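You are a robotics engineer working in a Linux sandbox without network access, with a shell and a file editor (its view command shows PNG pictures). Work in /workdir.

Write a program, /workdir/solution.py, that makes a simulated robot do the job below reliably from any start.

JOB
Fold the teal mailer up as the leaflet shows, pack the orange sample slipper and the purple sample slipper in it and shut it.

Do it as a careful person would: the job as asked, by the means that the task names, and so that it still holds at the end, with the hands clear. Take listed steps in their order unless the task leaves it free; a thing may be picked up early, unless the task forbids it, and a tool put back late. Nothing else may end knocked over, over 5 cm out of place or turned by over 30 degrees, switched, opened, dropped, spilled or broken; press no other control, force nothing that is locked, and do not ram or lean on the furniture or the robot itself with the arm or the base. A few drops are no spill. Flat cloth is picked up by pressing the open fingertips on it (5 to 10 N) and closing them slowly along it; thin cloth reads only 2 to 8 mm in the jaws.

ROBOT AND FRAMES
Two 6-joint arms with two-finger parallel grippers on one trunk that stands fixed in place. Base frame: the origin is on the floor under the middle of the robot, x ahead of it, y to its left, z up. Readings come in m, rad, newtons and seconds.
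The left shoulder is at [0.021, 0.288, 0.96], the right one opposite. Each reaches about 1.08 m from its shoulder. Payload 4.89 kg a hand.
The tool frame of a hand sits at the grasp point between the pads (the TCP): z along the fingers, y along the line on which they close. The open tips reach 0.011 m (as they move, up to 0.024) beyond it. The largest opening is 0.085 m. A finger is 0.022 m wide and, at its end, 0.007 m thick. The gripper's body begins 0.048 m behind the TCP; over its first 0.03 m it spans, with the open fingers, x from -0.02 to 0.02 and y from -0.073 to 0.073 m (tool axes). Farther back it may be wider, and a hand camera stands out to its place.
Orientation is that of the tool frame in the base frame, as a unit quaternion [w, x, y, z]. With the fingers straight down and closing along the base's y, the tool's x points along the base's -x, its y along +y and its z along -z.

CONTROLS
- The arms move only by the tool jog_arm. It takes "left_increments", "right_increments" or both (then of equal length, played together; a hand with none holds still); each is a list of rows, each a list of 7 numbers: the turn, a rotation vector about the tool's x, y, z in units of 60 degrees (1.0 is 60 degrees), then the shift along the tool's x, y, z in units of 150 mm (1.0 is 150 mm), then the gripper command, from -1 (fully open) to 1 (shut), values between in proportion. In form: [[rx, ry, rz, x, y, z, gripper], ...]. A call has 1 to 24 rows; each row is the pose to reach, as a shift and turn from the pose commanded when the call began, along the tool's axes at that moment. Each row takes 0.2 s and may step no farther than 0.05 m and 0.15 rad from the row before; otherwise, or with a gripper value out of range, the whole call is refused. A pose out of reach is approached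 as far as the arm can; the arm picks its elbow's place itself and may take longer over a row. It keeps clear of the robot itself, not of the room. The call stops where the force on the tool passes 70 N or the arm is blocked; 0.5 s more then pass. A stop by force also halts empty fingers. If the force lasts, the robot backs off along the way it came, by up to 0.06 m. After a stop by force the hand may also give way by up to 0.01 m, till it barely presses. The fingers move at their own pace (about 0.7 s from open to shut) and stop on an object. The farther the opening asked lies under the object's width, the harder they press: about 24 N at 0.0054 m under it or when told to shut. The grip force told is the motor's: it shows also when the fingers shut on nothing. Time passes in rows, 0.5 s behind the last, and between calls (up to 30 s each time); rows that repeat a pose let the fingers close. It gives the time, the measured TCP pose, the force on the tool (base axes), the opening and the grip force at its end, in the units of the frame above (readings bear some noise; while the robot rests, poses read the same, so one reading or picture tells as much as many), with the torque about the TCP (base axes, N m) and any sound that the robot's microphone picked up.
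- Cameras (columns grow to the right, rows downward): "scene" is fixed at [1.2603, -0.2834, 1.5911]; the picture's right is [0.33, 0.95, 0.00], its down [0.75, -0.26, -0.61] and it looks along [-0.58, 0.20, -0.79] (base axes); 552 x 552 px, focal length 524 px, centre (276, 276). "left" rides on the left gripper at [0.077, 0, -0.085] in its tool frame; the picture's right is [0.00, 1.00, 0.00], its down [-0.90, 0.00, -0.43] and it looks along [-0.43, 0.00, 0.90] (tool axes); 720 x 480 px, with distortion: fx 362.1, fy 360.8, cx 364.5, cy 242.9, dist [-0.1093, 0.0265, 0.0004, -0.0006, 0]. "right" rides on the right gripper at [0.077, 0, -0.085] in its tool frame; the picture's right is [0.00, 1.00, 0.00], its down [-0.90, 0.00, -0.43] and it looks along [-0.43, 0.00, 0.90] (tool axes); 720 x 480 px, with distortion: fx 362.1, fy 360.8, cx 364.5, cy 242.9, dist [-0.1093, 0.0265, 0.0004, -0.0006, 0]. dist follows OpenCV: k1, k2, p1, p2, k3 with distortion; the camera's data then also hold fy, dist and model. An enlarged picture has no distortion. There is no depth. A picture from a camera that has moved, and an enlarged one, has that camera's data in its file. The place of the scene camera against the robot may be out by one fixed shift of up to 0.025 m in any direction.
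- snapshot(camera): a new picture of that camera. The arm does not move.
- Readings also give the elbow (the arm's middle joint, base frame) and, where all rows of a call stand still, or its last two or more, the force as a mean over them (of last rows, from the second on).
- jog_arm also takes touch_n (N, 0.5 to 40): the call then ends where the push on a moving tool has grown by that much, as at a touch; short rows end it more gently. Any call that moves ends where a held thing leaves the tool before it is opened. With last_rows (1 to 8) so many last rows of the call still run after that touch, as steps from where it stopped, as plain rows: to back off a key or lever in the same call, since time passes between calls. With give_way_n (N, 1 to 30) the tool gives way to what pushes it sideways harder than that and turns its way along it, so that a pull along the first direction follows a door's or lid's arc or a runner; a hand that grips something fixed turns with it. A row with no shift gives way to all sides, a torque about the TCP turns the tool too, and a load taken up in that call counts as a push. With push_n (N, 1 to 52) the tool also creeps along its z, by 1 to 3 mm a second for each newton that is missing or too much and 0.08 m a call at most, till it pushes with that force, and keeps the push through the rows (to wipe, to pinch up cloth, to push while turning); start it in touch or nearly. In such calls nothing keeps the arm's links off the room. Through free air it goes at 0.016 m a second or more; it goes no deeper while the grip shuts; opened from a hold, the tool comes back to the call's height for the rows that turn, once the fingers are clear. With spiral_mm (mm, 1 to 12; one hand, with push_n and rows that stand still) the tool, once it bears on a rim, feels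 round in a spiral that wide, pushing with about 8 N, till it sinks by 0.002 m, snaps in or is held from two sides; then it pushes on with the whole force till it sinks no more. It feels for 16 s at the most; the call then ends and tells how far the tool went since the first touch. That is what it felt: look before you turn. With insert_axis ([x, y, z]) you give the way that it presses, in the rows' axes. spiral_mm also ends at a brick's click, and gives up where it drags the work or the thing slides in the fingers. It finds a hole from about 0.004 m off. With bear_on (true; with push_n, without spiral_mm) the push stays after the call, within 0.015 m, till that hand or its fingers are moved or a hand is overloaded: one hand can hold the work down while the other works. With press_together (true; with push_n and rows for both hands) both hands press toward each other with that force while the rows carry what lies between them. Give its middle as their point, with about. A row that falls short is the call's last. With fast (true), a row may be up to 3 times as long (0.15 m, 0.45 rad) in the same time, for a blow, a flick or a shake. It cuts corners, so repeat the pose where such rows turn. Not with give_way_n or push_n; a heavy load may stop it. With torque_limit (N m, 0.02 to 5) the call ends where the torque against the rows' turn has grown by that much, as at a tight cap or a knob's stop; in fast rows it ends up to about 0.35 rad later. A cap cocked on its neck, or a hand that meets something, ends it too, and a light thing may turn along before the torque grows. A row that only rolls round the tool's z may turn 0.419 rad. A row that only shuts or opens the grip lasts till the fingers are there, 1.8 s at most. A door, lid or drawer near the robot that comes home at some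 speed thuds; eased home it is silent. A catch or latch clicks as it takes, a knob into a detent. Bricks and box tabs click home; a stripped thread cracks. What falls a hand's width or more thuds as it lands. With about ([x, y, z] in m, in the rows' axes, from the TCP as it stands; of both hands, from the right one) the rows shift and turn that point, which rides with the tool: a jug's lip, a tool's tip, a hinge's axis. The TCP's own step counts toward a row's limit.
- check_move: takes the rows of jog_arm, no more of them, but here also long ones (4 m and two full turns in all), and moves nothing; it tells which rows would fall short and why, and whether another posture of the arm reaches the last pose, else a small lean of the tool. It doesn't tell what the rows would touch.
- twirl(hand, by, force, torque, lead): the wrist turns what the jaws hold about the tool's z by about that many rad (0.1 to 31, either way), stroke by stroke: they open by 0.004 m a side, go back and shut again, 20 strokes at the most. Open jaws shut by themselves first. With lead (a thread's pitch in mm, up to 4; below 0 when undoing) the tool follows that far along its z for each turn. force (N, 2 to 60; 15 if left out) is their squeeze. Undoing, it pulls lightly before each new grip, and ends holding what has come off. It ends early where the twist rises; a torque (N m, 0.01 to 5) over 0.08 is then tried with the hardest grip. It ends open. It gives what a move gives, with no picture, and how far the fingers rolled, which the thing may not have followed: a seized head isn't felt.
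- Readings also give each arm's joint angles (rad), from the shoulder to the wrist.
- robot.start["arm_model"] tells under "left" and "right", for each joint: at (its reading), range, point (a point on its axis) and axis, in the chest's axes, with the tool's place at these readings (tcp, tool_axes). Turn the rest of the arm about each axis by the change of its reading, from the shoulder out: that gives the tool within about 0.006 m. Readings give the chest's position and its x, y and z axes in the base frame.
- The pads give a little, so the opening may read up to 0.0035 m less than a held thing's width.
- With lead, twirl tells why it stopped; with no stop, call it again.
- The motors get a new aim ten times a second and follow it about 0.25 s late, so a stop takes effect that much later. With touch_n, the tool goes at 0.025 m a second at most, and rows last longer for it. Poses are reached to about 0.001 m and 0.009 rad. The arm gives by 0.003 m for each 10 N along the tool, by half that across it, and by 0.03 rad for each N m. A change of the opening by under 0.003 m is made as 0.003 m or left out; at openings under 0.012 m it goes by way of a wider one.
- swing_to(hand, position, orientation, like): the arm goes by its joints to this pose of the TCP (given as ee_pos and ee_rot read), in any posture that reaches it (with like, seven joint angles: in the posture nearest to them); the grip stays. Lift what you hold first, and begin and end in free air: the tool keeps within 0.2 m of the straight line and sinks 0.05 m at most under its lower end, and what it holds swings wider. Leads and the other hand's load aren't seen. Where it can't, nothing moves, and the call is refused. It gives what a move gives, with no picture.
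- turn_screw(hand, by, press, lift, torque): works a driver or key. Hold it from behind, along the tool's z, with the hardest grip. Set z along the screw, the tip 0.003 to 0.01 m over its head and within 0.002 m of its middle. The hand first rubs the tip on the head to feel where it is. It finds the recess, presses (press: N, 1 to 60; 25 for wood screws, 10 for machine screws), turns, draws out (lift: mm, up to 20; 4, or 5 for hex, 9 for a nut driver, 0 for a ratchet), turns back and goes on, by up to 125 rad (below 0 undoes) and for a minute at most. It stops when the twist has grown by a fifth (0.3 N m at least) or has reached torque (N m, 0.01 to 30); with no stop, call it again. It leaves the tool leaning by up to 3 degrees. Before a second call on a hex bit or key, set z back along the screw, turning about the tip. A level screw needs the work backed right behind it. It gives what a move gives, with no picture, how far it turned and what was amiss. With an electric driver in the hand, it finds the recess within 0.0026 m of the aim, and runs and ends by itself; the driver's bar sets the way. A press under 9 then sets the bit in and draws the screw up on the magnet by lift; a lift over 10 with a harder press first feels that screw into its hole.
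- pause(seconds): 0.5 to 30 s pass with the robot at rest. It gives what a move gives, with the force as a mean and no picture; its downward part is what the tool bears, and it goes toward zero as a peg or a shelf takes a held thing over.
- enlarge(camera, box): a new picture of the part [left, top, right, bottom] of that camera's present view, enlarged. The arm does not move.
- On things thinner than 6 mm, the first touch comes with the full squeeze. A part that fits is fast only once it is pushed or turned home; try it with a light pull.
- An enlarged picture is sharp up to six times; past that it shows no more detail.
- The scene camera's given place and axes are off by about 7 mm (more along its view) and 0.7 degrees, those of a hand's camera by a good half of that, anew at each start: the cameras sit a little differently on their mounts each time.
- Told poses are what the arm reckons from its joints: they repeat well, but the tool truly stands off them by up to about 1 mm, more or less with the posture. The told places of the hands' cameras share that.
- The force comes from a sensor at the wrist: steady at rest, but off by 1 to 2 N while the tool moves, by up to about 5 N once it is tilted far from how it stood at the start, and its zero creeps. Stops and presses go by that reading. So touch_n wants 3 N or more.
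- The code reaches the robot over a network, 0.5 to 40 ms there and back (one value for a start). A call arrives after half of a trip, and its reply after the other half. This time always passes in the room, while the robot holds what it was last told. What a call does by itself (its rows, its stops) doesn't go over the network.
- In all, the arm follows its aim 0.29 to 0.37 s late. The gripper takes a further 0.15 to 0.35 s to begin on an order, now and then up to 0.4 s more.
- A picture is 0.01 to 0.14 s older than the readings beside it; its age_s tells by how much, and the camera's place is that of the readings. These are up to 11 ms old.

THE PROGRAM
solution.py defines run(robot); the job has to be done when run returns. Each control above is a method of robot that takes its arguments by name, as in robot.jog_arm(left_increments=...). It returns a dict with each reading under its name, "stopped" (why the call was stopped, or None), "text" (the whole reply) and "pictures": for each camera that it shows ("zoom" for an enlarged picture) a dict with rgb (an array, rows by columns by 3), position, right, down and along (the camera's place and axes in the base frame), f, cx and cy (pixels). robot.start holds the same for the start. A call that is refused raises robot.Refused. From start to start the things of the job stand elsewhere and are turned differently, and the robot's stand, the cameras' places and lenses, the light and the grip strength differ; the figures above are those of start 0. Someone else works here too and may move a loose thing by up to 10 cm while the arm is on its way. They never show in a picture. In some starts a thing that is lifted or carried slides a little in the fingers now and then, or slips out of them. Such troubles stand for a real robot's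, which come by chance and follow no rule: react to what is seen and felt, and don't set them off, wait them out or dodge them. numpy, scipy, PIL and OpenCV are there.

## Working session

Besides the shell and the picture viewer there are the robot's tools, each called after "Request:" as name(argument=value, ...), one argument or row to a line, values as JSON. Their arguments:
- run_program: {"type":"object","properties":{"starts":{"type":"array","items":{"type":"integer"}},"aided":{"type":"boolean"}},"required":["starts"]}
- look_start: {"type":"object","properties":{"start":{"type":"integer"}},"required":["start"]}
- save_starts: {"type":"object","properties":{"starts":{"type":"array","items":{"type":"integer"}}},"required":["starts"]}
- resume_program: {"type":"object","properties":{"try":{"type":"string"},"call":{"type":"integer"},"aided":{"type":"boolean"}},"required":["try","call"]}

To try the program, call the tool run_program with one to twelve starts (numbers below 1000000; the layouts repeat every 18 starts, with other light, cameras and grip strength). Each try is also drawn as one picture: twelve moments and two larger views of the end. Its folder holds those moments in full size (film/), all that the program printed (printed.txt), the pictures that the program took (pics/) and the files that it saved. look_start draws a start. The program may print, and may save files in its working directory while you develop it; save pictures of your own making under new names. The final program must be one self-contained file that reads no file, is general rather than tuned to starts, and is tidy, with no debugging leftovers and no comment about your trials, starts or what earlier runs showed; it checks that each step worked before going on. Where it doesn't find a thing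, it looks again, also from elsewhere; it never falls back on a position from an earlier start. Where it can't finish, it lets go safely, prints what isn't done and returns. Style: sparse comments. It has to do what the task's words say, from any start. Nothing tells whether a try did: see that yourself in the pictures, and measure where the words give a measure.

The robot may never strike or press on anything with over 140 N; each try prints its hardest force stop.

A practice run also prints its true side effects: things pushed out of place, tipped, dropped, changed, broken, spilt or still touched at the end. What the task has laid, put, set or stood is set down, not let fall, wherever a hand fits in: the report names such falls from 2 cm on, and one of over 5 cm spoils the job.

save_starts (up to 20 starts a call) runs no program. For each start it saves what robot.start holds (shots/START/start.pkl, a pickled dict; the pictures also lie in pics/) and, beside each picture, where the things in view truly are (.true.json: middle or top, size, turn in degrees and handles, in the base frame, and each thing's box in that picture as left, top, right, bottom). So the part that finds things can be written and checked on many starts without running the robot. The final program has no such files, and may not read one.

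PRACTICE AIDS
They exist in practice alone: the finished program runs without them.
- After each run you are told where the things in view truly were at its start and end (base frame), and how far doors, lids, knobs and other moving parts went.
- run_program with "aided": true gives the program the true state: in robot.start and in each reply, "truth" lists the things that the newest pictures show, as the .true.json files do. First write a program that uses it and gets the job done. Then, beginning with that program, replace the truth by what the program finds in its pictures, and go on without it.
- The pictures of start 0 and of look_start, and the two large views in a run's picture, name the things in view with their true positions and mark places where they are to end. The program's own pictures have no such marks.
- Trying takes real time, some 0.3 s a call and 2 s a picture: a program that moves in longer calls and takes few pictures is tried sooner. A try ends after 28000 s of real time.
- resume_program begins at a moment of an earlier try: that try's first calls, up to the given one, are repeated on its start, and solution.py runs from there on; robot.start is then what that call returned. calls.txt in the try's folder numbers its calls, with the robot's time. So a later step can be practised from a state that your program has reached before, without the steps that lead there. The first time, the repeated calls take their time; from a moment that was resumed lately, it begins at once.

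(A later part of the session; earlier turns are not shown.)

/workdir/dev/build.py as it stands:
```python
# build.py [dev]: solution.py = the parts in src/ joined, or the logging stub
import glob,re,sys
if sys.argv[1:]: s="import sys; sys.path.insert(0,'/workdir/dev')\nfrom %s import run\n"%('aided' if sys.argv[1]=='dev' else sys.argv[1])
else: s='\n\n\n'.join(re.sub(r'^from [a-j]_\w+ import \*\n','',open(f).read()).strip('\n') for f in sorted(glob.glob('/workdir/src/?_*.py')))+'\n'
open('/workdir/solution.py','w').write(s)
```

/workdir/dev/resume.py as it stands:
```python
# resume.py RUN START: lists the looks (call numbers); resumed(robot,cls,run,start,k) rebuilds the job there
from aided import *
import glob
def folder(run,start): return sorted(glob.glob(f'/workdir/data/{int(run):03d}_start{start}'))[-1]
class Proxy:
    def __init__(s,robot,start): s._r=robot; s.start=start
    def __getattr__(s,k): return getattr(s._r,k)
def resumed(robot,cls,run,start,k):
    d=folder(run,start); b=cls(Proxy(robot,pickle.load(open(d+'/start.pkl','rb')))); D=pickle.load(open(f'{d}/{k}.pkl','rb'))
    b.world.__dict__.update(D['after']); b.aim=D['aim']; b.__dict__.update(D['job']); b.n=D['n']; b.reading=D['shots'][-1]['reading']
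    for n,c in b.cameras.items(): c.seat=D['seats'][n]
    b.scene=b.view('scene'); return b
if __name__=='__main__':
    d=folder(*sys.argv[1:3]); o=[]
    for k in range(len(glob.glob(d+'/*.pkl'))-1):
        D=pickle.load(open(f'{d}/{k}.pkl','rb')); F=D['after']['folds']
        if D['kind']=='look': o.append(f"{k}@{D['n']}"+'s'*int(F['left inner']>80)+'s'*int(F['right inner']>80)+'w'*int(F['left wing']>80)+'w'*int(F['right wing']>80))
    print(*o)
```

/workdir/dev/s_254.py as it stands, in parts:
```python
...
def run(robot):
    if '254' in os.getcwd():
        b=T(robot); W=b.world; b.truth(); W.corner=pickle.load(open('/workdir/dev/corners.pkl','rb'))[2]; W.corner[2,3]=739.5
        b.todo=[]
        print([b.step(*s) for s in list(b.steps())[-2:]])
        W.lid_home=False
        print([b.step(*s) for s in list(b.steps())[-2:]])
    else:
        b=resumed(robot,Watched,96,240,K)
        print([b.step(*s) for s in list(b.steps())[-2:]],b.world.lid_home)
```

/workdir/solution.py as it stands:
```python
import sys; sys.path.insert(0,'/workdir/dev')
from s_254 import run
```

Request:
resume_program(
  try="105_start254",
  call=434,
  aided=true,
)

```text
start 254: the program crashed; ended at 723 s after 1 calls; force stops 0; side effects: none; picture: runs/109_start254/film.png
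truly, at the start (base frame, m): teal mailer middle [0.733, 0.081, 0.741], turned 28.0 degrees; orange sample slipper middle [0.35, 0.03, 0.761], turned 21.0 degrees; teal mailer inside top [0.731, 0.084, 0.743], turned 28.0 degrees; purple sample slipper middle [1.052, 0.111, 0.761], turned 29.0 degrees; mailer leaflet middle [0.745, 0.487, 0.873], turned -5.0 degrees; teal mailer tuck flap middle [0.595, 0.339, 0.741], turned to -0.0 degrees (shut 90.0, open 0.0); teal mailer lid middle [0.64, 0.256, 0.741], turned to -0.0 degrees (shut 90.0, open 0.0); teal mailer left front ear middle [0.667, -0.067, 0.741], turned to -0.0 degrees (shut 90.0, open 0.0); teal mailer right lid wing middle [0.74, 0.311, 0.741], turned to 0.0 degrees (shut 90.0, open 0.0); teal mailer left lid wing middle [0.539, 0.204, 0.741], turned to 0.0 degrees (shut 90.0, open 0.0); teal mailer back wall middle [0.686, 0.169, 0.741], turned to -0.0 degrees (shut 90.0, open 0.0); teal mailer left inner wall middle [0.553, -0.016, 0.741], turned to 0.0 degrees (shut 90.0, open 0.0); teal mailer front wall middle [0.78, -0.007, 0.741], turned to 0.0 degrees (shut 90.0, open 0.0); teal mailer left wall top middle [0.584, 0.001, 0.741], turned to 0.0 degrees (shut 90.0, open 0.0); teal mailer right back ear middle [0.8, 0.228, 0.741], turned to 0.0 degrees (shut 90.0, open 0.0); teal mailer left outer wall middle [0.615, 0.018, 0.741], turned to 0.0 degrees (shut 90.0, open 0.0)
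truly, at the end (base frame, m): teal mailer middle [0.494, -0.001, 0.741], turned -88.0 degrees; orange sample slipper middle [0.527, -0.012, 0.764], turned -2.0 degrees; teal mailer inside top [0.498, -0.001, 0.743], turned -88.0 degrees; purple sample slipper middle [0.471, 0.018, 0.764], turned -178.0 degrees; teal mailer back wall middle [0.561, 0.001, 0.774], turned to 90.7 degrees (shut 90.0, open 0.0); teal mailer lid middle [0.547, 0.001, 0.871], turned to 11.8 degrees (shut 90.0, open 0.0); teal mailer left lid wing middle [0.52, 0.089, 0.867], turned to 90.8 degrees (shut 90.0, open 0.0); teal mailer left inner wall middle [0.492, 0.093, 0.774], turned to 88.1 degrees (shut 90.0, open 0.0); teal mailer left wall top middle [0.492, 0.097, 0.806], turned to 91.2 degrees (shut 90.0, open 0.0); teal mailer left outer wall middle [0.492, 0.1, 0.774], turned to 89.6 degrees (shut 90.0, open 0.0); teal mailer right lid wing middle [0.525, -0.089, 0.867], turned to 91.0 degrees (shut 90.0, open 0.0); teal mailer right inner wall middle [0.497, -0.095, 0.774], turned to 87.6 degrees (shut 90.0, open 0.0); teal mailer right wall top middle [0.497, -0.098, 0.806], turned to 91.7 degrees (shut 90.0, open 0.0); teal mailer right outer wall middle [0.497, -0.102, 0.774], turned to 89.6 degrees (shut 90.0, open 0.0); teal mailer front wall middle [0.427, -0.003, 0.774], turned to 90.4 degrees (shut 90.0, open 0.0); teal mailer tuck flap middle [0.505, 0.0, 0.944], turned to 59.0 degrees (shut 90.0, open 0.0)
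truly, parts that move: teal mailer tuck flap turns from 90 (shut) to 0 (open) degrees: -0 at the start, -0 to 59 on the way, 59 at the end; teal mailer lid turns from 90 (shut) to 0 (open) degrees: -0 at the start, -0 to 11.8 on the way, 11.8 at the end; teal mailer left front ear turns from 90 (shut) to 0 (open) degrees: -0 at the start, -0 to -0 on the way, -0 at the end; teal mailer right lid wing turns from 90 (shut) to 0 (open) degrees: 0 at the start, 0 to 91 on the way, 91 at the end; teal mailer left lid wing turns from 90 (shut) to 0 (open) degrees: 0 at the start, 0 to 90.8 on the way, 90.8 at the end; teal mailer back wall turns from 90 (shut) to 0 (open) degrees: -0 at the start, -0 to 90.7 on the way, 90.7 at the end; teal mailer left inner wall turns from 90 (shut) to 0 (open) degrees: 0 at the start, 0 to 88.1 on the way, 88.1 at the end; teal mailer front wall turns from 90 (shut) to 0 (open) degrees: 0 at the start, 0 to 90.4 on the way, 90.4 at the end


Traceback (most recent call last):
  File "/workdir/dev/s_254.py", line 10, in run
    print([b.step(*s) for s in list(b.steps())[-2:]])
           ~~~~~~^^^^
  File "/workdir/src/j_job.py", line 35, in step
    self.attempt(what, action)
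    ~~~~~~~~~~~~^^^^^^^^^^^^^^
  File "/workdir/dev/aided.py", line 84, in attempt
    return super().attempt(what,logged)
           ~~~~~~~~~~~~~~~^^^^^^^^^^^^^
  File "/workdir/src/j_job.py", line 24, in attempt
    action()
    ~~~~~~^^
  File "/workdir/dev/aided.py", line 82, in logged
    try: action()
         ~~~~~~^^
  File "/workdir/src/j_job.py", line 118, in <lambda>
    lambda: self.fold(task, hands, action))
            ~~~~~~~~~^^^^^^^^^^^^^^^^^^^^^
  File "/workdir/src/j_job.py", line 91, in fold
    ease, h = max((min(self.ease_of(task, h, [self.world.box])[0], 25), h) for h in hands)
              ~~~^^^^^^^^^^^^^^^^^^^^^^^^^^^^^^^^^^^^^^^^^^^^^^^^^^^^^^^^^^^^^^^^^^^^^^^^^
  File "/workdir/src/j_job.py", line 91, in <genexpr>
    ease, h = max((min(self.ease_of(task, h, [self.world.box])[0], 25), h) for h in hands)
                       ~~~~~~~~~~~~^^^^^^^^^^^^^^^^^^^^^^^^^^^
  File "/workdir/src/h_plan.py", line 40, in ease_of
    eases.append(self.ease(hand, poses, SLIPPERS).reshape(len(places), -1).min(1))
                 ~~~~~~~~~^^^^^^^^^^^^^^^^^^^^^^^
  File "/workdir/src/b_motion.py", line 189, in ease
    room = np.minimum(self.world.room_distance(centres) - 15, self.world.slipper_distance(centres, skip))
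                      ~~~~~~~~~~~~~~~~~~~~~~~~^^^^^^^^^
  File "/workdir/src/b_motion.py", line 58, in room_distance
    p = apply(np.linalg.inv(self.leaflet), points)
              ~~~~~~~~~~~~~^^^^^^^^^^^^^^
numpy.linalg.LinAlgError: 0-dimensional array given. Array must be at least two-dimensional
```

```bash
cd /workdir/dev; sed -i "s/        b.todo=\[\]/        b.todo=[]; W.leaflet=true_leaflet({'centre':[.745,.487],'yaw':-5}); W.folds.update({s+' '+e+' ear':90 for s in HANDS for e in ('front','back')}); print(W.box[:3,3],{k:round(v) for k,v in W.folds.items()})/" s_254.py; cat s_254.py
```

```text
from resume import *
class T(Watched):
    def look(s): s.withdraw_both(); s.truth(); print('lid',s.world.folds['lid'],'home',s.world.lid_home,s.world.box[:2,3])
    def confirm(s): pass
    def press_lid(s,h): super().press_lid(h); print('pressed',h,s.world.lid_home,s.n)
def run(robot):
    if '254' in os.getcwd():
        b=T(robot); W=b.world; b.truth(); W.corner=pickle.load(open('/workdir/dev/corners.pkl','rb'))[2]; W.corner[2,3]=739.5
        b.todo=[]; W.leaflet=true_leaflet({'centre':[.745,.487],'yaw':-5}); W.folds.update({s+' '+e+' ear':90 for s in HANDS for e in ('front','back')}); print(W.box[:3,3],{k:round(v) for k,v in W.folds.items()})
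        print([b.step(*s) for s in list(b.steps())[-2:]])
        W.lid_home=False
        print([b.step(*s) for s in list(b.steps())[-2:]])
    else:
        b=resumed(robot,Watched,96,240,K)
        print([b.step(*s) for s in list(b.steps())[-2:]],b.world.lid_home)
```

Request:
resume_program(
  try="105_start254",
  call=434,
  aided=true,
)

```text
start 254: the program ran to its end; ended at 775 s after 34 calls; force stops 0; side effects: none; picture: runs/110_start254/film.png
truly, at the start (base frame, m): teal mailer middle [0.733, 0.081, 0.741], turned 28.0 degrees; orange sample slipper middle [0.35, 0.03, 0.761], turned 21.0 degrees; teal mailer inside top [0.731, 0.084, 0.743], turned 28.0 degrees; purple sample slipper middle [1.052, 0.111, 0.761], turned 29.0 degrees; mailer leaflet middle [0.745, 0.487, 0.873], turned -5.0 degrees; teal mailer tuck flap middle [0.595, 0.339, 0.741], turned to -0.0 degrees (shut 90.0, open 0.0); teal mailer lid middle [0.64, 0.256, 0.741], turned to -0.0 degrees (shut 90.0, open 0.0); teal mailer left front ear middle [0.667, -0.067, 0.741], turned to -0.0 degrees (shut 90.0, open 0.0); teal mailer right lid wing middle [0.74, 0.311, 0.741], turned to 0.0 degrees (shut 90.0, open 0.0); teal mailer left lid wing middle [0.539, 0.204, 0.741], turned to 0.0 degrees (shut 90.0, open 0.0); teal mailer back wall middle [0.686, 0.169, 0.741], turned to -0.0 degrees (shut 90.0, open 0.0); teal mailer left inner wall middle [0.553, -0.016, 0.741], turned to 0.0 degrees (shut 90.0, open 0.0); teal mailer front wall middle [0.78, -0.007, 0.741], turned to 0.0 degrees (shut 90.0, open 0.0); teal mailer left wall top middle [0.584, 0.001, 0.741], turned to 0.0 degrees (shut 90.0, open 0.0); teal mailer right back ear middle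 [0.8, 0.228, 0.741], turned to 0.0 degrees (shut 90.0, open 0.0); teal mailer left outer wall middle [0.615, 0.018, 0.741], turned to 0.0 degrees (shut 90.0, open 0.0)
truly, at the end (base frame, m): teal mailer middle [0.468, -0.002, 0.741], turned -88.0 degrees; orange sample slipper middle [0.501, -0.012, 0.764], turned -1.0 degrees; teal mailer inside top [0.472, -0.002, 0.743], turned -88.0 degrees; purple sample slipper middle [0.444, 0.014, 0.764], turned -180.0 degrees; teal mailer left wall top middle [0.464, 0.096, 0.807], turned to 89.2 degrees (shut 90.0, open 0.0); teal mailer right wall top middle [0.471, -0.099, 0.806], turned to 91.7 degrees (shut 90.0, open 0.0); teal mailer left lid wing middle [0.465, 0.088, 0.78], turned to 89.1 degrees (shut 90.0, open 0.0); teal mailer right lid wing middle [0.471, -0.091, 0.78], turned to 90.9 degrees (shut 90.0, open 0.0); teal mailer left outer wall middle [0.464, 0.099, 0.774], turned to 89.6 degrees (shut 90.0, open 0.0); teal mailer left inner wall middle [0.464, 0.092, 0.775], turned to 90.1 degrees (shut 90.0, open 0.0); teal mailer right outer wall middle [0.472, -0.103, 0.774], turned to 89.6 degrees (shut 90.0, open 0.0); teal mailer right inner wall middle [0.471, -0.096, 0.774], turned to 87.7 degrees (shut 90.0, open 0.0); teal mailer lid middle [0.469, -0.002, 0.804], turned to 91.5 degrees (shut 90.0, open 0.0); teal mailer front wall middle [0.4, -0.004, 0.774], turned to 89.3 degrees (shut 90.0, open 0.0); teal mailer tuck flap middle [0.403, -0.004, 0.773], turned to 88.1 degrees (shut 90.0, open 0.0); teal mailer back wall middle [0.535, 0.001, 0.774], turned to 90.5 degrees (shut 90.0, open 0.0)
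truly, parts that move: teal mailer tuck flap turns from 90 (shut) to 0 (open) degrees: -0 at the start, -0 to 113.7 on the way, 88.1 at the end; teal mailer lid turns from 90 (shut) to 0 (open) degrees: -0 at the start, -0 to 91.5 on the way, 91.5 at the end; teal mailer left front ear turns from 90 (shut) to 0 (open) degrees: -0 at the start, -0 to -0 on the way, -0 at the end; teal mailer right lid wing turns from 90 (shut) to 0 (open) degrees: 0 at the start, 0 to 91 on the way, 90.9 at the end; teal mailer left lid wing turns from 90 (shut) to 0 (open) degrees: 0 at the start, 0 to 90.8 on the way, 89.1 at the end; teal mailer back wall turns from 90 (shut) to 0 (open) degrees: -0 at the start, -0 to 91.2 on the way, 90.5 at the end; teal mailer left inner wall turns from 90 (shut) to 0 (open) degrees: 0 at the start, 0 to 90.2 on the way, 90.1 at the end; teal mailer front wall turns from 90 (shut) to 0 (open) degrees: 0 at the start, 0 to 90.4 on the way, 89.3 at the end
[494.4  -0.8 739.5] {'base': 0, 'front': 90, 'back': 91, 'lid': 12, 'tuck': 59, 'right front ear': 90, 'right back ear': 90, 'right wing': 91, 'right wall': 90, 'right strip': 92, 'right inner': 88, 'left front ear': 90, 'left back ear': 90, 'left wing': 91, 'left wall': 90, 'left strip': 91, 'left inner': 88}
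pressed right True 24
lid 91.5 home True [467.6  -1.6]
[True, True]
pressed left True 31
lid 91.5 home True [467.6  -1.6]
[True, True]
```

```bash
cd /workdir; python3 dev/build.py; cp solution.py dev/solution_111.py; rm -rf dev/src_111; cp -r src dev/src_111; python3 -c "import runpy; print('run' in runpy.run_path('solution.py'))"; python3 -m pyflakes solution.py 2>&1 | head; awk 'length>120' solution.py; wc -l solution.py; cd dev; export OMP_NUM_THREADS=1 OPENBLAS_NUM_THREADS=1; time (for i in 2 5 9 14; do echo 1 $i; done | xargs -P2 -L1 timeout 250 python3 t18.py)
```

```text
True
python3.13: No module named pyflakes
2231 solution.py
ok 1 2  ol(31,8)>363,293^20 [purple[-14. -93.]] Cl>515,20,-90 ol(31,22)>546,33^20 pl(25,40)>807,151^20 pl(31,8)>483,29^20 cpu 9 
ok 1 5  ol(31,8)>349,7^20 Cl>519,18,-90 [purple[-53.  52.]] ol(31,22)>555,35^20 pl(31,22)>827,221^20 pl(31,8)>493,30^20 cpu 11 
ok 1 14  ol(-20,10)>334,344^20 [box[-52.  39.]] Cl>490,87,-90 ol(31,17)>524,105^20 pl(31,17)>461,77^20 cpu 7 
ok 1 9  ol(31,9)>344,402^20 Cl>512,60,-90 ol(31,22)>551,70^20 pl(31,41)>833,247^20 pl(31,8)>487,70^20 cpu 10 
real	0m20.555s
user	0m37.538s
sys	0m1.248s
```

Request:
run_program(
  starts=[270,271,272,273,274,275,276,277,279,281,284,285],
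)

```text
start 270: the program ran to its end; ended at 912 s after 447 calls; force stops 0; side effects: none; picture: runs/111_start270/film.png
truly, at the start (base frame, m): teal mailer middle [0.65, -0.1, 0.741], turned -15.0 degrees; orange sample slipper middle [0.401, 0.082, 0.761], turned -14.0 degrees; teal mailer inside top [0.651, -0.096, 0.743], turned -15.0 degrees; purple sample slipper middle [1.005, -0.209, 0.761], turned -27.0 degrees; teal mailer left lid wing middle [0.592, 0.123, 0.741], turned to 0.0 degrees (shut 90.0, open 0.0); mailer leaflet middle [0.7, 0.367, 0.873], turned -6.0 degrees; teal mailer lid middle [0.701, 0.092, 0.741], turned to -0.0 degrees (shut 90.0, open 0.0); teal mailer tuck flap middle [0.726, 0.184, 0.741], turned to -0.0 degrees (shut 90.0, open 0.0); teal mailer front wall middle [0.624, -0.196, 0.741], turned to 0.0 degrees (shut 90.0, open 0.0); teal mailer left back ear middle [0.552, 0.029, 0.741], turned to 0.0 degrees (shut 90.0, open 0.0); teal mailer left front ear middle [0.501, -0.162, 0.741], turned to -0.0 degrees (shut 90.0, open 0.0); teal mailer back wall middle [0.676, -0.003, 0.741], turned to -0.0 degrees (shut 90.0, open 0.0); teal mailer right front ear middle [0.748, -0.228, 0.741], turned to -0.0 degrees (shut 90.0, open 0.0); teal mailer right lid wing middle [0.812, 0.064, 0.741], turned to 0.0 degrees (shut 90.0, open 0.0); teal mailer left outer wall middle [0.521, -0.065, 0.741], turned to 0.0 degrees (shut 90.0, open 0.0); teal mailer left wall top middle [0.486, -0.056, 0.741], turned to 0.0 degrees (shut 90.0, open 0.0)
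truly, at the end (base frame, m): teal mailer middle [0.469, -0.09, 0.741], turned -100.0 degrees; orange sample slipper middle [0.504, -0.08, 0.764], turned 172.0 degrees; teal mailer inside top [0.473, -0.09, 0.743], turned -100.0 degrees; purple sample slipper middle [0.375, -0.04, 0.765], turned -160.0 degrees; teal mailer tuck flap middle [0.536, -0.102, 0.967], turned to 1.1 degrees (shut 90.0, open 0.0); teal mailer right lid wing middle [0.516, -0.214, 0.874], turned to 1.0 degrees (shut 90.0, open 0.0); teal mailer left lid wing middle [0.556, 0.01, 0.874], turned to 0.0 degrees (shut 90.0, open 0.0); teal mailer lid middle [0.536, -0.102, 0.872], turned to 0.5 degrees (shut 90.0, open 0.0); teal mailer right wall top middle [0.452, -0.186, 0.806], turned to 93.5 degrees (shut 90.0, open 0.0); teal mailer left wall top middle [0.486, 0.006, 0.807], turned to 90.2 degrees (shut 90.0, open 0.0); teal mailer left front ear middle [0.449, 0.013, 0.773], turned to 89.6 degrees (shut 90.0, open 0.0); teal mailer right outer wall middle [0.451, -0.189, 0.774], turned to 89.6 degrees (shut 90.0, open 0.0); teal mailer right front ear middle [0.415, -0.179, 0.773], turned to 89.6 degrees (shut 90.0, open 0.0); teal mailer right inner wall middle [0.452, -0.182, 0.774], turned to 85.9 degrees (shut 90.0, open 0.0); teal mailer left outer wall middle [0.487, 0.01, 0.774], turned to 89.6 degrees (shut 90.0, open 0.0); teal mailer left inner wall middle [0.485, 0.003, 0.774], turned to 89.2 degrees (shut 90.0, open 0.0)
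truly, parts that move: teal mailer left lid wing turns from 90 (shut) to 0 (open) degrees: 0 at the start, 0 to 0.1 on the way, 0 at the end; teal mailer lid turns from 90 (shut) to 0 (open) degrees: -0 at the start, -12.7 to 11 on the way, 0.5 at the end; teal mailer tuck flap turns from 90 (shut) to 0 (open) degrees: -0 at the start, -0 to 1.4 on the way, 1.1 at the end; teal mailer front wall turns from 90 (shut) to 0 (open) degrees: 0 at the start, 0 to 162.1 on the way, 89.4 at the end; teal mailer left back ear turns from 90 (shut) to 0 (open) degrees: 0 at the start, -75 to 167.2 on the way, 89.6 at the end; teal mailer left front ear turns from 90 (shut) to 0 (open) degrees: -0 at the start, -78.9 to 168.1 on the way, 89.6 at the end; teal mailer back wall turns from 90 (shut) to 0 (open) degrees: -0 at the start, -0 to 162.3 on the way, 89.4 at the end; teal mailer right front ear turns from 90 (shut) to 0 (open) degrees: -0 at the start, -78.9 to 170 on the way, 89.6 at the end
packing the slippers: a move was stopped (stopped in row 11 (right hand): the held thing left the tool; the commanded pose is now the measured one)
packing the slippers: a move was stopped (stopped in row 14 (right hand): the held thing left the tool; the commanded pose is now the measured one)
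packing the slippers: a move was stopped (stopped in row 7 (left hand): the held thing left the tool; the commanded pose is now the measured one)
packing the slippers: the purple slipper cannot be reached
packing the slippers: the purple slipper cannot be reached
packing the slippers: the purple slipper cannot be reached
packing the slippers: the purple slipper cannot be reached
packing the slippers: the purple slipper cannot be reached
packing the slippers: the purple slipper cannot be reached
packing the slippers: the purple slipper cannot be reached
packing the slippers: the purple slipper cannot be reached
packing the slippers: the purple slipper cannot be reached
packing the slippers: the purple slipper cannot be reached
packing the slippers: the purple slipper cannot be reached
Not done: packing the slippers, folding the left wing, folding the right wing, folding the tuck flap, shutting the lid, pressing the lid home

start 271: the program ran to its end; ended at 959 s after 542 calls; force stops 0; side effects: none; picture: runs/111_start271/film.png
truly, at the start (base frame, m): teal mailer middle [0.662, -0.501, 0.741], turned -53.0 degrees; orange sample slipper middle [0.421, -0.221, 0.761], turned 97.0 degrees; teal mailer inside top [0.666, -0.498, 0.743], turned -53.0 degrees; purple sample slipper middle [0.932, -0.678, 0.761], turned 154.0 degrees; teal mailer left front ear middle [0.506, -0.459, 0.741], turned to -0.0 degrees (shut 90.0, open 0.0); teal mailer front wall middle [0.583, -0.561, 0.741], turned to 0.0 degrees (shut 90.0, open 0.0); teal mailer left outer wall middle [0.582, -0.394, 0.741], turned to 0.0 degrees (shut 90.0, open 0.0); teal mailer left wall top middle [0.56, -0.366, 0.741], turned to 0.0 degrees (shut 90.0, open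 0.0); teal mailer left inner wall middle [0.539, -0.338, 0.741], turned to 0.0 degrees (shut 90.0, open 0.0); teal mailer left back ear middle [0.664, -0.339, 0.741], turned to 0.0 degrees (shut 90.0, open 0.0); teal mailer right front ear middle [0.661, -0.662, 0.741], turned to -0.0 degrees (shut 90.0, open 0.0); teal mailer back wall middle [0.742, -0.44, 0.741], turned to -0.0 degrees (shut 90.0, open 0.0); teal mailer right outer wall middle [0.743, -0.607, 0.741], turned to 0.0 degrees (shut 90.0, open 0.0); mailer leaflet middle [0.909, -0.122, 0.873], turned -47.0 degrees; teal mailer right wall top middle [0.765, -0.635, 0.741], turned to 0.0 degrees (shut 90.0, open 0.0)
truly, at the end (base frame, m): teal mailer middle [0.478, -0.203, 0.741], turned -88.0 degrees; teal mailer left wall top middle [0.475, -0.105, 0.807], turned to 90.2 degrees (shut 90.0, open 0.0); teal mailer right wall top middle [0.481, -0.301, 0.806], turned to 92.5 degrees (shut 90.0, open 0.0); teal mailer left lid wing middle [0.476, -0.113, 0.78], turned to 89.1 degrees (shut 90.0, open 0.0); teal mailer right lid wing middle [0.481, -0.292, 0.78], turned to 90.5 degrees (shut 90.0, open 0.0); teal mailer left outer wall middle [0.475, -0.102, 0.774], turned to 89.6 degrees (shut 90.0, open 0.0); teal mailer left inner wall middle [0.475, -0.109, 0.774], turned to 89.2 degrees (shut 90.0, open 0.0); teal mailer right outer wall middle [0.481, -0.304, 0.774], turned to 89.6 degrees (shut 90.0, open 0.0); teal mailer right inner wall middle [0.481, -0.297, 0.774], turned to 86.9 degrees (shut 90.0, open 0.0); teal mailer lid middle [0.479, -0.203, 0.804], turned to 91.3 degrees (shut 90.0, open 0.0); teal mailer front wall middle [0.41, -0.205, 0.774], turned to 89.3 degrees (shut 90.0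, open 0.0); teal mailer tuck flap middle [0.414, -0.205, 0.773], turned to 88.3 degrees (shut 90.0, open 0.0); teal mailer back wall middle [0.545, -0.201, 0.774], turned to 90.7 degrees (shut 90.0, open 0.0)
truly, parts that move: teal mailer left front ear turns from 90 (shut) to 0 (open) degrees: -0 at the start, -78.9 to 168.8 on the way, 89.6 at the end; teal mailer front wall turns from 90 (shut) to 0 (open) degrees: 0 at the start, 0 to 162.1 on the way, 89.3 at the end; teal mailer left outer wall turns from 90 (shut) to 0 (open) degrees: 0 at the start, -0.1 to 90.4 on the way, 89.6 at the end; teal mailer left wall top turns from 90 (shut) to 0 (open) degrees: 0 at the start, 0 to 99.4 on the way, 90.2 at the end; teal mailer left inner wall turns from 90 (shut) to 0 (open) degrees: 0 at the start, 0 to 110.5 on the way, 89.2 at the end; teal mailer left back ear turns from 90 (shut) to 0 (open) degrees: 0 at the start, -75.7 to 167.7 on the way, 89.6 at the end; teal mailer right front ear turns from 90 (shut) to 0 (open) degrees: -0 at the start, -78.9 to 170.2 on the way, 89.6 at the end; teal mailer back wall turns from 90 (shut) to 0 (open) degrees: -0 at the start, -0 to 162.5 on the way, 90.7 at the end
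The mailer is folded, packed and shut.

start 272: the program ran to its end; ended at 768 s after 449 calls; force stops 0; side effects: none; picture: runs/111_start272/film.png
truly, at the start (base frame, m): teal mailer middle [0.733, 0.081, 0.741], turned 28.0 degrees; orange sample slipper middle [0.35, 0.03, 0.761], turned 21.0 degrees; teal mailer inside top [0.731, 0.084, 0.743], turned 28.0 degrees; purple sample slipper middle [1.052, 0.111, 0.761], turned 29.0 degrees; mailer leaflet middle [0.745, 0.487, 0.873], turned -5.0 degrees; teal mailer left front ear middle [0.667, -0.067, 0.741], turned to -0.0 degrees (shut 90.0, open 0.0); teal mailer tuck flap middle [0.595, 0.339, 0.741], turned to -0.0 degrees (shut 90.0, open 0.0); teal mailer left inner wall middle [0.553, -0.016, 0.741], turned to 0.0 degrees (shut 90.0, open 0.0); teal mailer left wall top middle [0.584, 0.001, 0.741], turned to 0.0 degrees (shut 90.0, open 0.0); teal mailer right lid wing middle [0.74, 0.311, 0.741], turned to 0.0 degrees (shut 90.0, open 0.0); teal mailer left outer wall middle [0.615, 0.018, 0.741], turned to 0.0 degrees (shut 90.0, open 0.0); teal mailer lid middle [0.64, 0.256, 0.741], turned to -0.0 degrees (shut 90.0, open 0.0); teal mailer front wall middle [0.78, -0.007, 0.741], turned to 0.0 degrees (shut 90.0, open 0.0); teal mailer left back ear middle [0.574, 0.108, 0.741], turned to 0.0 degrees (shut 90.0, open 0.0); teal mailer right back ear middle [0.8, 0.228, 0.741], turned to 0.0 degrees (shut 90.0, open 0.0); teal mailer left lid wing middle [0.539, 0.204, 0.741], turned to 0.0 degrees (shut 90.0, open 0.0)
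truly, at the end (base frame, m): teal mailer middle [0.489, 0.007, 0.741], turned -89.0 degrees; teal mailer left wall top middle [0.487, 0.105, 0.806], turned to 91.4 degrees (shut 90.0, open 0.0); teal mailer right wall top middle [0.491, -0.091, 0.806], turned to 90.9 degrees (shut 90.0, open 0.0); teal mailer left lid wing middle [0.487, 0.096, 0.78], turned to 91.0 degrees (shut 90.0, open 0.0); teal mailer right lid wing middle [0.49, -0.082, 0.78], turned to 91.2 degrees (shut 90.0, open 0.0); teal mailer left outer wall middle [0.487, 0.108, 0.774], turned to 89.6 degrees (shut 90.0, open 0.0); teal mailer right outer wall middle [0.491, -0.094, 0.774], turned to 89.6 degrees (shut 90.0, open 0.0); teal mailer left inner wall middle [0.487, 0.101, 0.774], turned to 88.0 degrees (shut 90.0, open 0.0); teal mailer right inner wall middle [0.491, -0.087, 0.774], turned to 88.5 degrees (shut 90.0, open 0.0); teal mailer lid middle [0.489, 0.007, 0.804], turned to 91.0 degrees (shut 90.0, open 0.0); teal mailer right back ear middle [0.527, -0.09, 0.772], turned to 89.6 degrees (shut 90.0, open 0.0); teal mailer front wall middle [0.421, 0.006, 0.774], turned to 89.3 degrees (shut 90.0, open 0.0); teal mailer tuck flap middle [0.424, 0.006, 0.773], turned to 88.6 degrees (shut 90.0, open 0.0); teal mailer back wall middle [0.556, 0.008, 0.774], turned to 91.0 degrees (shut 90.0, open 0.0)
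truly, parts that move: teal mailer left front ear turns from 90 (shut) to 0 (open) degrees: -0 at the start, -78.9 to 168.8 on the way, 89.6 at the end; teal mailer tuck flap turns from 90 (shut) to 0 (open) degrees: -0 at the start, -0 to 112.8 on the way, 88.6 at the end; teal mailer left inner wall turns from 90 (shut) to 0 (open) degrees: 0 at the start, 0 to 111.1 on the way, 88 at the end; teal mailer left wall top turns from 90 (shut) to 0 (open) degrees: 0 at the start, 0 to 98.9 on the way, 91.4 at the end; teal mailer right lid wing turns from 90 (shut) to 0 (open) degrees: 0 at the start, 0 to 172 on the way, 91.2 at the end; teal mailer left outer wall turns from 90 (shut) to 0 (open) degrees: 0 at the start, -0.1 to 90.4 on the way, 89.6 at the end; teal mailer lid turns from 90 (shut) to 0 (open) degrees: -0 at the start, -10.1 to 91 on the way, 91 at the end; teal mailer front wall turns from 90 (shut) to 0 (open) degrees: 0 at the start, 0 to 162.1 on the way, 89.3 at the end
The mailer is folded, packed and shut.

start 273: the program ran to its end; ended at 835 s after 490 calls; force stops 0; side effects: none; picture: runs/111_start273/film.png
truly, at the start (base frame, m): teal mailer middle [0.785, 0.005, 0.741], turned 67.0 degrees; orange sample slipper middle [0.351, -0.039, 0.761], turned -25.0 degrees; teal mailer inside top [0.782, 0.006, 0.743], turned 67.0 degrees; purple sample slipper middle [1.021, 0.041, 0.761], turned -147.0 degrees; teal mailer right lid wing middle [0.644, 0.187, 0.741], turned to 0.0 degrees (shut 90.0, open 0.0); mailer leaflet middle [0.714, 0.454, 0.873], turned 2.0 degrees; teal mailer tuck flap middle [0.514, 0.117, 0.741], turned to -0.0 degrees (shut 90.0, open 0.0); teal mailer left inner wall middle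 [0.707, -0.184, 0.741], turned to -0.0 degrees (shut 90.0, open 0.0); teal mailer lid middle [0.602, 0.081, 0.741], turned to 0.0 degrees (shut 90.0, open 0.0); teal mailer left wall top middle [0.72, -0.152, 0.741], turned to -0.0 degrees (shut 90.0, open 0.0); teal mailer right back ear middle [0.743, 0.161, 0.741], turned to 0.0 degrees (shut 90.0, open 0.0); teal mailer left outer wall middle [0.734, -0.119, 0.741], turned to -0.0 degrees (shut 90.0, open 0.0); teal mailer left back ear middle [0.645, -0.075, 0.741], turned to 0.0 degrees (shut 90.0, open 0.0); teal mailer left front ear middle [0.827, -0.151, 0.741], turned to -0.0 degrees (shut 90.0, open 0.0); teal mailer back wall middle [0.693, 0.043, 0.741], turned to -0.0 degrees (shut 90.0, open 0.0); teal mailer left lid wing middle [0.557, -0.024, 0.741], turned to 0.0 degrees (shut 90.0, open 0.0)
truly, at the end (base frame, m): teal mailer middle [0.495, -0.03, 0.741], turned -99.0 degrees; teal mailer right wall top middle [0.479, -0.126, 0.807], turned to 90.2 degrees (shut 90.0, open 0.0); teal mailer left wall top middle [0.51, 0.067, 0.806], turned to 91.6 degrees (shut 90.0, open 0.0); teal mailer right lid wing middle [0.481, -0.117, 0.78], turned to 91.0 degrees (shut 90.0, open 0.0); teal mailer left lid wing middle [0.508, 0.059, 0.78], turned to 91.0 degrees (shut 90.0, open 0.0); teal mailer right outer wall middle [0.479, -0.129, 0.774], turned to 89.6 degrees (shut 90.0, open 0.0); teal mailer right inner wall middle [0.48, -0.122, 0.774], turned to 89.2 degrees (shut 90.0, open 0.0); teal mailer left outer wall middle [0.51, 0.07, 0.774], turned to 89.6 degrees (shut 90.0, open 0.0); teal mailer lid middle [0.495, -0.03, 0.804], turned to 91.0 degrees (shut 90.0, open 0.0); teal mailer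 left inner wall middle [0.509, 0.063, 0.774], turned to 87.8 degrees (shut 90.0, open 0.0); teal mailer front wall middle [0.428, -0.019, 0.774], turned to 89.3 degrees (shut 90.0, open 0.0); teal mailer tuck flap middle [0.431, -0.019, 0.773], turned to 88.6 degrees (shut 90.0, open 0.0); teal mailer back wall middle [0.561, -0.04, 0.774], turned to 91.0 degrees (shut 90.0, open 0.0)
truly, parts that move: teal mailer right lid wing turns from 90 (shut) to 0 (open) degrees: 0 at the start, 0 to 172 on the way, 91 at the end; teal mailer tuck flap turns from 90 (shut) to 0 (open) degrees: -0 at the start, -0 to 114.8 on the way, 88.6 at the end; teal mailer left inner wall turns from 90 (shut) to 0 (open) degrees: -0 at the start, -0 to 110.9 on the way, 87.8 at the end; teal mailer lid turns from 90 (shut) to 0 (open) degrees: 0 at the start, -11.6 to 91 on the way, 91 at the end; teal mailer left wall top turns from 90 (shut) to 0 (open) degrees: -0 at the start, -0 to 98.8 on the way, 91.6 at the end; teal mailer right back ear turns from 90 (shut) to 0 (open) degrees: 0 at the start, -71.9 to 164.2 on the way, 89.6 at the end; teal mailer left outer wall turns from 90 (shut) to 0 (open) degrees: -0 at the start, -0.1 to 90.4 on the way, 89.6 at the end; teal mailer left back ear turns from 90 (shut) to 0 (open) degrees: 0 at the start, -71.9 to 165.6 on the way, 89.6 at the end
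The mailer is folded, packed and shut.

start 274: the program ran to its end; ended at 796 s after 462 calls; force stops 0; side effects: none; picture: runs/111_start274/film.png
truly, at the start (base frame, m): teal mailer middle [0.698, 0.018, 0.741], turned -5.0 degrees; orange sample slipper middle [0.366, -0.021, 0.761], turned -50.0 degrees; teal mailer inside top [0.698, 0.022, 0.743], turned -5.0 degrees; purple sample slipper middle [0.955, 0.184, 0.761], turned -9.0 degrees; mailer leaflet middle [0.656, 0.509, 0.873], turned 12.0 degrees; teal mailer tuck flap middle [0.721, 0.31, 0.741], turned to -0.0 degrees (shut 90.0, open 0.0); teal mailer left lid wing middle [0.6, 0.226, 0.741], turned to 0.0 degrees (shut 90.0, open 0.0); teal mailer lid middle [0.713, 0.215, 0.741], turned to -0.0 degrees (shut 90.0, open 0.0); teal mailer left front ear middle [0.562, -0.071, 0.741], turned to -0.0 degrees (shut 90.0, open 0.0); teal mailer left back ear middle [0.578, 0.126, 0.741], turned to 0.0 degrees (shut 90.0, open 0.0); teal mailer right lid wing middle [0.827, 0.208, 0.741], turned to 0.0 degrees (shut 90.0, open 0.0); teal mailer front wall middle [0.69, -0.082, 0.741], turned to 0.0 degrees (shut 90.0, open 0.0); teal mailer back wall middle [0.706, 0.117, 0.741], turned to -0.0 degrees (shut 90.0, open 0.0); teal mailer left outer wall middle [0.565, 0.028, 0.741], turned to 0.0 degrees (shut 90.0, open 0.0); teal mailer left wall top middle [0.529, 0.031, 0.741], turned to 0.0 degrees (shut 90.0, open 0.0); teal mailer right back ear middle [0.833, 0.106, 0.741], turned to 0.0 degrees (shut 90.0, open 0.0)
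truly, at the end (base frame, m): teal mailer middle [0.49, 0.006, 0.741], turned -89.0 degrees; teal mailer left wall top middle [0.488, 0.104, 0.806], turned to 90.8 degrees (shut 90.0, open 0.0); teal mailer right wall top middle [0.492, -0.091, 0.807], turned to 90.1 degrees (shut 90.0, open 0.0); teal mailer left lid wing middle [0.488, 0.095, 0.78], turned to 90.8 degrees (shut 90.0, open 0.0); teal mailer right lid wing middle [0.491, -0.083, 0.78], turned to 90.7 degrees (shut 90.0, open 0.0); teal mailer left outer wall middle [0.488, 0.107, 0.774], turned to 89.6 degrees (shut 90.0, open 0.0); teal mailer right outer wall middle [0.492, -0.095, 0.774], turned to 89.6 degrees (shut 90.0, open 0.0); teal mailer left inner wall middle [0.488, 0.1, 0.774], turned to 88.5 degrees (shut 90.0, open 0.0); teal mailer right inner wall middle [0.492, -0.088, 0.774], turned to 89.3 degrees (shut 90.0, open 0.0); teal mailer lid middle [0.491, 0.006, 0.804], turned to 91.0 degrees (shut 90.0, open 0.0); teal mailer right back ear middle [0.528, -0.091, 0.772], turned to 89.6 degrees (shut 90.0, open 0.0); teal mailer front wall middle [0.422, 0.005, 0.774], turned to 89.3 degrees (shut 90.0, open 0.0); teal mailer tuck flap middle [0.425, 0.005, 0.773], turned to 88.6 degrees (shut 90.0, open 0.0); teal mailer back wall middle [0.557, 0.007, 0.774], turned to 91.0 degrees (shut 90.0, open 0.0)
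truly, parts that move: teal mailer tuck flap turns from 90 (shut) to 0 (open) degrees: -0 at the start, -0 to 114.9 on the way, 88.6 at the end; teal mailer left lid wing turns from 90 (shut) to 0 (open) degrees: 0 at the start, 0 to 172 on the way, 90.8 at the end; teal mailer lid turns from 90 (shut) to 0 (open) degrees: -0 at the start, -11.6 to 91 on the way, 91 at the end; teal mailer left front ear turns from 90 (shut) to 0 (open) degrees: -0 at the start, -78.9 to 167.7 on the way, 89.6 at the end; teal mailer left back ear turns from 90 (shut) to 0 (open) degrees: 0 at the start, -71.6 to 166 on the way, 89.6 at the end; teal mailer right lid wing turns from 90 (shut) to 0 (open) degrees: 0 at the start, 0 to 172 on the way, 90.7 at the end; teal mailer front wall turns from 90 (shut) to 0 (open) degrees: 0 at the start, 0 to 162.1 on the way, 89.3 at the end; teal mailer back wall turns from 90 (shut) to 0 (open) degrees: -0 at the start, -0 to 161.6 on the way, 91 at the end
The mailer is folded, packed and shut.

start 275: the program ran to its end; ended at 799 s after 488 calls; force stops 0; side effects: none; picture: runs/111_start275/film.png
truly, at the start (base frame, m): teal mailer middle [0.745, 0.02, 0.741], turned -24.0 degrees; orange sample slipper middle [0.413, 0.004, 0.761], turned -38.0 degrees; teal mailer inside top [0.747, 0.023, 0.743], turned -24.0 degrees; purple sample slipper middle [1.035, 0.071, 0.761], turned -174.0 degrees; teal mailer left front ear middle [0.588, -0.02, 0.741], turned to -0.0 degrees (shut 90.0, open 0.0); teal mailer front wall middle [0.705, -0.072, 0.741], turned to 0.0 degrees (shut 90.0, open 0.0); teal mailer left inner wall middle [0.557, 0.102, 0.741], turned to 0.0 degrees (shut 90.0, open 0.0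); teal mailer left wall top middle [0.59, 0.088, 0.741], turned to 0.0 degrees (shut 90.0, open 0.0); teal mailer left back ear middle [0.667, 0.161, 0.741], turned to 0.0 degrees (shut 90.0, open 0.0); teal mailer left outer wall middle [0.623, 0.073, 0.741], turned to 0.0 degrees (shut 90.0, open 0.0); teal mailer left lid wing middle [0.721, 0.249, 0.741], turned to 0.0 degrees (shut 90.0, open 0.0); teal mailer right front ear middle [0.823, -0.122, 0.741], turned to -0.0 degrees (shut 90.0, open 0.0); teal mailer back wall middle [0.785, 0.112, 0.741], turned to -0.0 degrees (shut 90.0, open 0.0); teal mailer right outer wall middle [0.867, -0.034, 0.741], turned to 0.0 degrees (shut 90.0, open 0.0); teal mailer lid middle [0.824, 0.202, 0.741], turned to -0.0 degrees (shut 90.0, open 0.0); mailer leaflet middle [0.748, 0.515, 0.873], turned 0.0 degrees
truly, at the end (base frame, m): teal mailer middle [0.498, 0.002, 0.741], turned -89.0 degrees; teal mailer left wall top middle [0.497, 0.1, 0.806], turned to 90.7 degrees (shut 90.0, open 0.0); teal mailer right wall top middle [0.499, -0.095, 0.806], turned to 91.4 degrees (shut 90.0, open 0.0); teal mailer left lid wing middle [0.497, 0.091, 0.78], turned to 91.1 degrees (shut 90.0, open 0.0); teal mailer right lid wing middle [0.499, -0.087, 0.78], turned to 91.2 degrees (shut 90.0, open 0.0); teal mailer left outer wall middle [0.497, 0.103, 0.774], turned to 89.6 degrees (shut 90.0, open 0.0); teal mailer right outer wall middle [0.499, -0.099, 0.774], turned to 89.6 degrees (shut 90.0, open 0.0); teal mailer left inner wall middle [0.497, 0.096, 0.774], turned to 88.7 degrees (shut 90.0, open 0.0); teal mailer right inner wall middle [0.499, -0.092, 0.774], turned to 88.0 degrees (shut 90.0, open 0.0); teal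 mailer lid middle [0.499, 0.002, 0.804], turned to 91.0 degrees (shut 90.0, open 0.0); teal mailer right back ear middle [0.536, -0.095, 0.772], turned to 89.6 degrees (shut 90.0, open 0.0); teal mailer front wall middle [0.43, 0.002, 0.774], turned to 89.3 degrees (shut 90.0, open 0.0); teal mailer tuck flap middle [0.433, 0.002, 0.773], turned to 88.6 degrees (shut 90.0, open 0.0); teal mailer back wall middle [0.565, 0.003, 0.774], turned to 91.0 degrees (shut 90.0, open 0.0)
truly, parts that move: teal mailer left front ear turns from 90 (shut) to 0 (open) degrees: -0 at the start, -78.9 to 168.2 on the way, 89.6 at the end; teal mailer front wall turns from 90 (shut) to 0 (open) degrees: 0 at the start, 0 to 162.1 on the way, 89.3 at the end; teal mailer left inner wall turns from 90 (shut) to 0 (open) degrees: 0 at the start, 0 to 111.6 on the way, 88.7 at the end; teal mailer left wall top turns from 90 (shut) to 0 (open) degrees: 0 at the start, 0 to 98.7 on the way, 90.7 at the end; teal mailer left back ear turns from 90 (shut) to 0 (open) degrees: 0 at the start, -66.2 to 165.6 on the way, 89.6 at the end; teal mailer left outer wall turns from 90 (shut) to 0 (open) degrees: 0 at the start, -0.1 to 90.4 on the way, 89.6 at the end; teal mailer left lid wing turns from 90 (shut) to 0 (open) degrees: 0 at the start, 0 to 172 on the way, 91.1 at the end; teal mailer right front ear turns from 90 (shut) to 0 (open) degrees: -0 at the start, -78.9 to 169.7 on the way, 89.6 at the end
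packing the slippers: a move was stopped (stopped in row 2 (left hand): the held thing left the tool; the commanded pose is now the measured one)
The mailer is folded, packed and shut.

start 276: the program ran to its end; ended at 817 s after 495 calls; force stops 0; side effects: none; picture: runs/111_start276/film.png
truly, at the start (base frame, m): teal mailer middle [0.746, -0.161, 0.741], turned -43.0 degrees; orange sample slipper middle [0.459, 0.104, 0.761], turned -86.0 degrees; teal mailer inside top [0.749, -0.158, 0.743], turned -43.0 degrees; purple sample slipper middle [1.091, -0.156, 0.761], turned 99.0 degrees; teal mailer front wall middle [0.679, -0.234, 0.741], turned to 0.0 degrees (shut 90.0, open 0.0); teal mailer left lid wing middle [0.798, 0.064, 0.741], turned to 0.0 degrees (shut 90.0, open 0.0); teal mailer right front ear middle [0.774, -0.32, 0.741], turned to -0.0 degrees (shut 90.0, open 0.0); mailer leaflet middle [0.975, 0.24, 0.873], turned -38.0 degrees; teal mailer left back ear middle [0.719, -0.001, 0.741], turned to 0.0 degrees (shut 90.0, open 0.0); teal mailer left inner wall middle [0.596, -0.022, 0.741], turned to 0.0 degrees (shut 90.0, open 0.0); teal mailer left front ear middle [0.585, -0.147, 0.741], turned to -0.0 degrees (shut 90.0, open 0.0); teal mailer left wall top middle [0.622, -0.046, 0.741], turned to 0.0 degrees (shut 90.0, open 0.0); teal mailer right outer wall middle [0.845, -0.251, 0.741], turned to 0.0 degrees (shut 90.0, open 0.0); teal mailer left outer wall middle [0.648, -0.07, 0.741], turned to 0.0 degrees (shut 90.0, open 0.0); teal mailer right wall top middle [0.871, -0.275, 0.741], turned to 0.0 degrees (shut 90.0, open 0.0); teal mailer lid middle [0.881, -0.015, 0.741], turned to -0.0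 degrees (shut 90.0, open 0.0)
truly, at the end (base frame, m): teal mailer middle [0.515, 0.016, 0.741], turned -87.0 degrees; teal mailer left wall top middle [0.51, 0.114, 0.806], turned to 90.8 degrees (shut 90.0, open 0.0); teal mailer right wall top middle [0.52, -0.082, 0.806], turned to 92.6 degrees (shut 90.0, open 0.0); teal mailer right front ear middle [0.483, -0.083, 0.773], turned to 89.6 degrees (shut 90.0, open 0.0); teal mailer left lid wing middle [0.511, 0.105, 0.78], turned to 90.7 degrees (shut 90.0, open 0.0); teal mailer right lid wing middle [0.519, -0.074, 0.78], turned to 89.1 degrees (shut 90.0, open 0.0); teal mailer left outer wall middle [0.51, 0.117, 0.774], turned to 89.6 degrees (shut 90.0, open 0.0); teal mailer left inner wall middle [0.511, 0.11, 0.774], turned to 88.6 degrees (shut 90.0, open 0.0); teal mailer right outer wall middle [0.52, -0.085, 0.774], turned to 89.6 degrees (shut 90.0, open 0.0); teal mailer right inner wall middle [0.52, -0.078, 0.774], turned to 86.8 degrees (shut 90.0, open 0.0); teal mailer lid middle [0.516, 0.016, 0.804], turned to 91.0 degrees (shut 90.0, open 0.0); teal mailer front wall middle [0.447, 0.013, 0.774], turned to 89.3 degrees (shut 90.0, open 0.0); teal mailer tuck flap middle [0.45, 0.013, 0.773], turned to 88.6 degrees (shut 90.0, open 0.0); teal mailer back wall middle [0.582, 0.019, 0.774], turned to 91.0 degrees (shut 90.0, open 0.0)
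truly, parts that move: teal mailer front wall turns from 90 (shut) to 0 (open) degrees: 0 at the start, 0 to 162 on the way, 89.3 at the end; teal mailer left lid wing turns from 90 (shut) to 0 (open) degrees: 0 at the start, 0 to 172 on the way, 90.7 at the end; teal mailer right front ear turns from 90 (shut) to 0 (open) degrees: -0 at the start, -78.9 to 167.2 on the way, 89.6 at the end; teal mailer left back ear turns from 90 (shut) to 0 (open) degrees: 0 at the start, -64.5 to 167.6 on the way, 89.6 at the end; teal mailer left inner wall turns from 90 (shut) to 0 (open) degrees: 0 at the start, 0 to 110.5 on the way, 88.6 at the end; teal mailer left front ear turns from 90 (shut) to 0 (open) degrees: -0 at the start, -78.9 to 168.9 on the way, 89.6 at the end; teal mailer left wall top turns from 90 (shut) to 0 (open) degrees: 0 at the start, 0 to 98.6 on the way, 90.8 at the end; teal mailer right outer wall turns from 90 (shut) to 0 (open) degrees: 0 at the start, 0 to 90.4 on the way, 89.6 at the end
The mailer is folded, packed and shut.

start 277: the program ran to its end; ended at 842 s after 495 calls; force stops 0; side effects: none; picture: runs/111_start277/film.png
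truly, at the start (base frame, m): teal mailer middle [0.805, 0.007, 0.741], turned 46.0 degrees; orange sample slipper middle [0.405, 0.052, 0.761], turned -176.0 degrees; teal mailer inside top [0.802, 0.01, 0.743], turned 46.0 degrees; purple sample slipper middle [1.013, -0.065, 0.761], turned -48.0 degrees; mailer leaflet middle [0.68, 0.409, 0.873], turned -8.0 degrees; teal mailer tuck flap middle [0.593, 0.21, 0.741], turned to -0.0 degrees (shut 90.0, open 0.0); teal mailer lid middle [0.662, 0.144, 0.741], turned to 0.0 degrees (shut 90.0, open 0.0); teal mailer right lid wing middle [0.739, 0.228, 0.741], turned to 0.0 degrees (shut 90.0, open 0.0); teal mailer left inner wall middle [0.664, -0.141, 0.741], turned to 0.0 degrees (shut 90.0, open 0.0); teal mailer left wall top middle [0.688, -0.115, 0.741], turned to 0.0 degrees (shut 90.0, open 0.0); teal mailer left front ear middle [0.788, -0.153, 0.741], turned to -0.0 degrees (shut 90.0, open 0.0); teal mailer left outer wall middle [0.713, -0.089, 0.741], turned to 0.0 degrees (shut 90.0, open 0.0); teal mailer left lid wing middle [0.582, 0.063, 0.741], turned to 0.0 degrees (shut 90.0, open 0.0); teal mailer back wall middle [0.733, 0.076, 0.741], turned to -0.0 degrees (shut 90.0, open 0.0); teal mailer right back ear middle [0.822, 0.168, 0.741], turned to 0.0 degrees (shut 90.0, open 0.0); teal mailer left back ear middle [0.646, -0.017, 0.741], turned to 0.0 degrees (shut 90.0, open 0.0)
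truly, at the end (base frame, m): teal mailer middle [0.411, -0.003, 0.741], turned -90.0 degrees; teal mailer right wall top middle [0.411, -0.1, 0.806], turned to 92.3 degrees (shut 90.0, open 0.0); teal mailer left wall top middle [0.41, 0.095, 0.806], turned to 91.4 degrees (shut 90.0, open 0.0); teal mailer right lid wing middle [0.411, -0.092, 0.78], turned to 91.0 degrees (shut 90.0, open 0.0); teal mailer left lid wing middle [0.41, 0.087, 0.78], turned to 89.7 degrees (shut 90.0, open 0.0); teal mailer right outer wall middle [0.411, -0.104, 0.774], turned to 89.6 degrees (shut 90.0, open 0.0); teal mailer left outer wall middle [0.41, 0.098, 0.774], turned to 89.6 degrees (shut 90.0, open 0.0); teal mailer right inner wall middle [0.411, -0.097, 0.774], turned to 87.1 degrees (shut 90.0, open 0.0); teal mailer left inner wall middle [0.41, 0.091, 0.774], turned to 88.0 degrees (shut 90.0, open 0.0); teal mailer lid middle [0.411, -0.003, 0.804], turned to 91.0 degrees (shut 90.0, open 0.0); teal mailer right back ear middle [0.448, -0.1, 0.772], turned to 89.6 degrees (shut 90.0, open 0.0); teal mailer front wall middle [0.343, -0.003, 0.774], turned to 89.3 degrees (shut 90.0, open 0.0); teal mailer tuck flap middle [0.346, -0.003, 0.773], turned to 88.6 degrees (shut 90.0, open 0.0); teal mailer back wall middle [0.478, -0.002, 0.774], turned to 91.0 degrees (shut 90.0, open 0.0)
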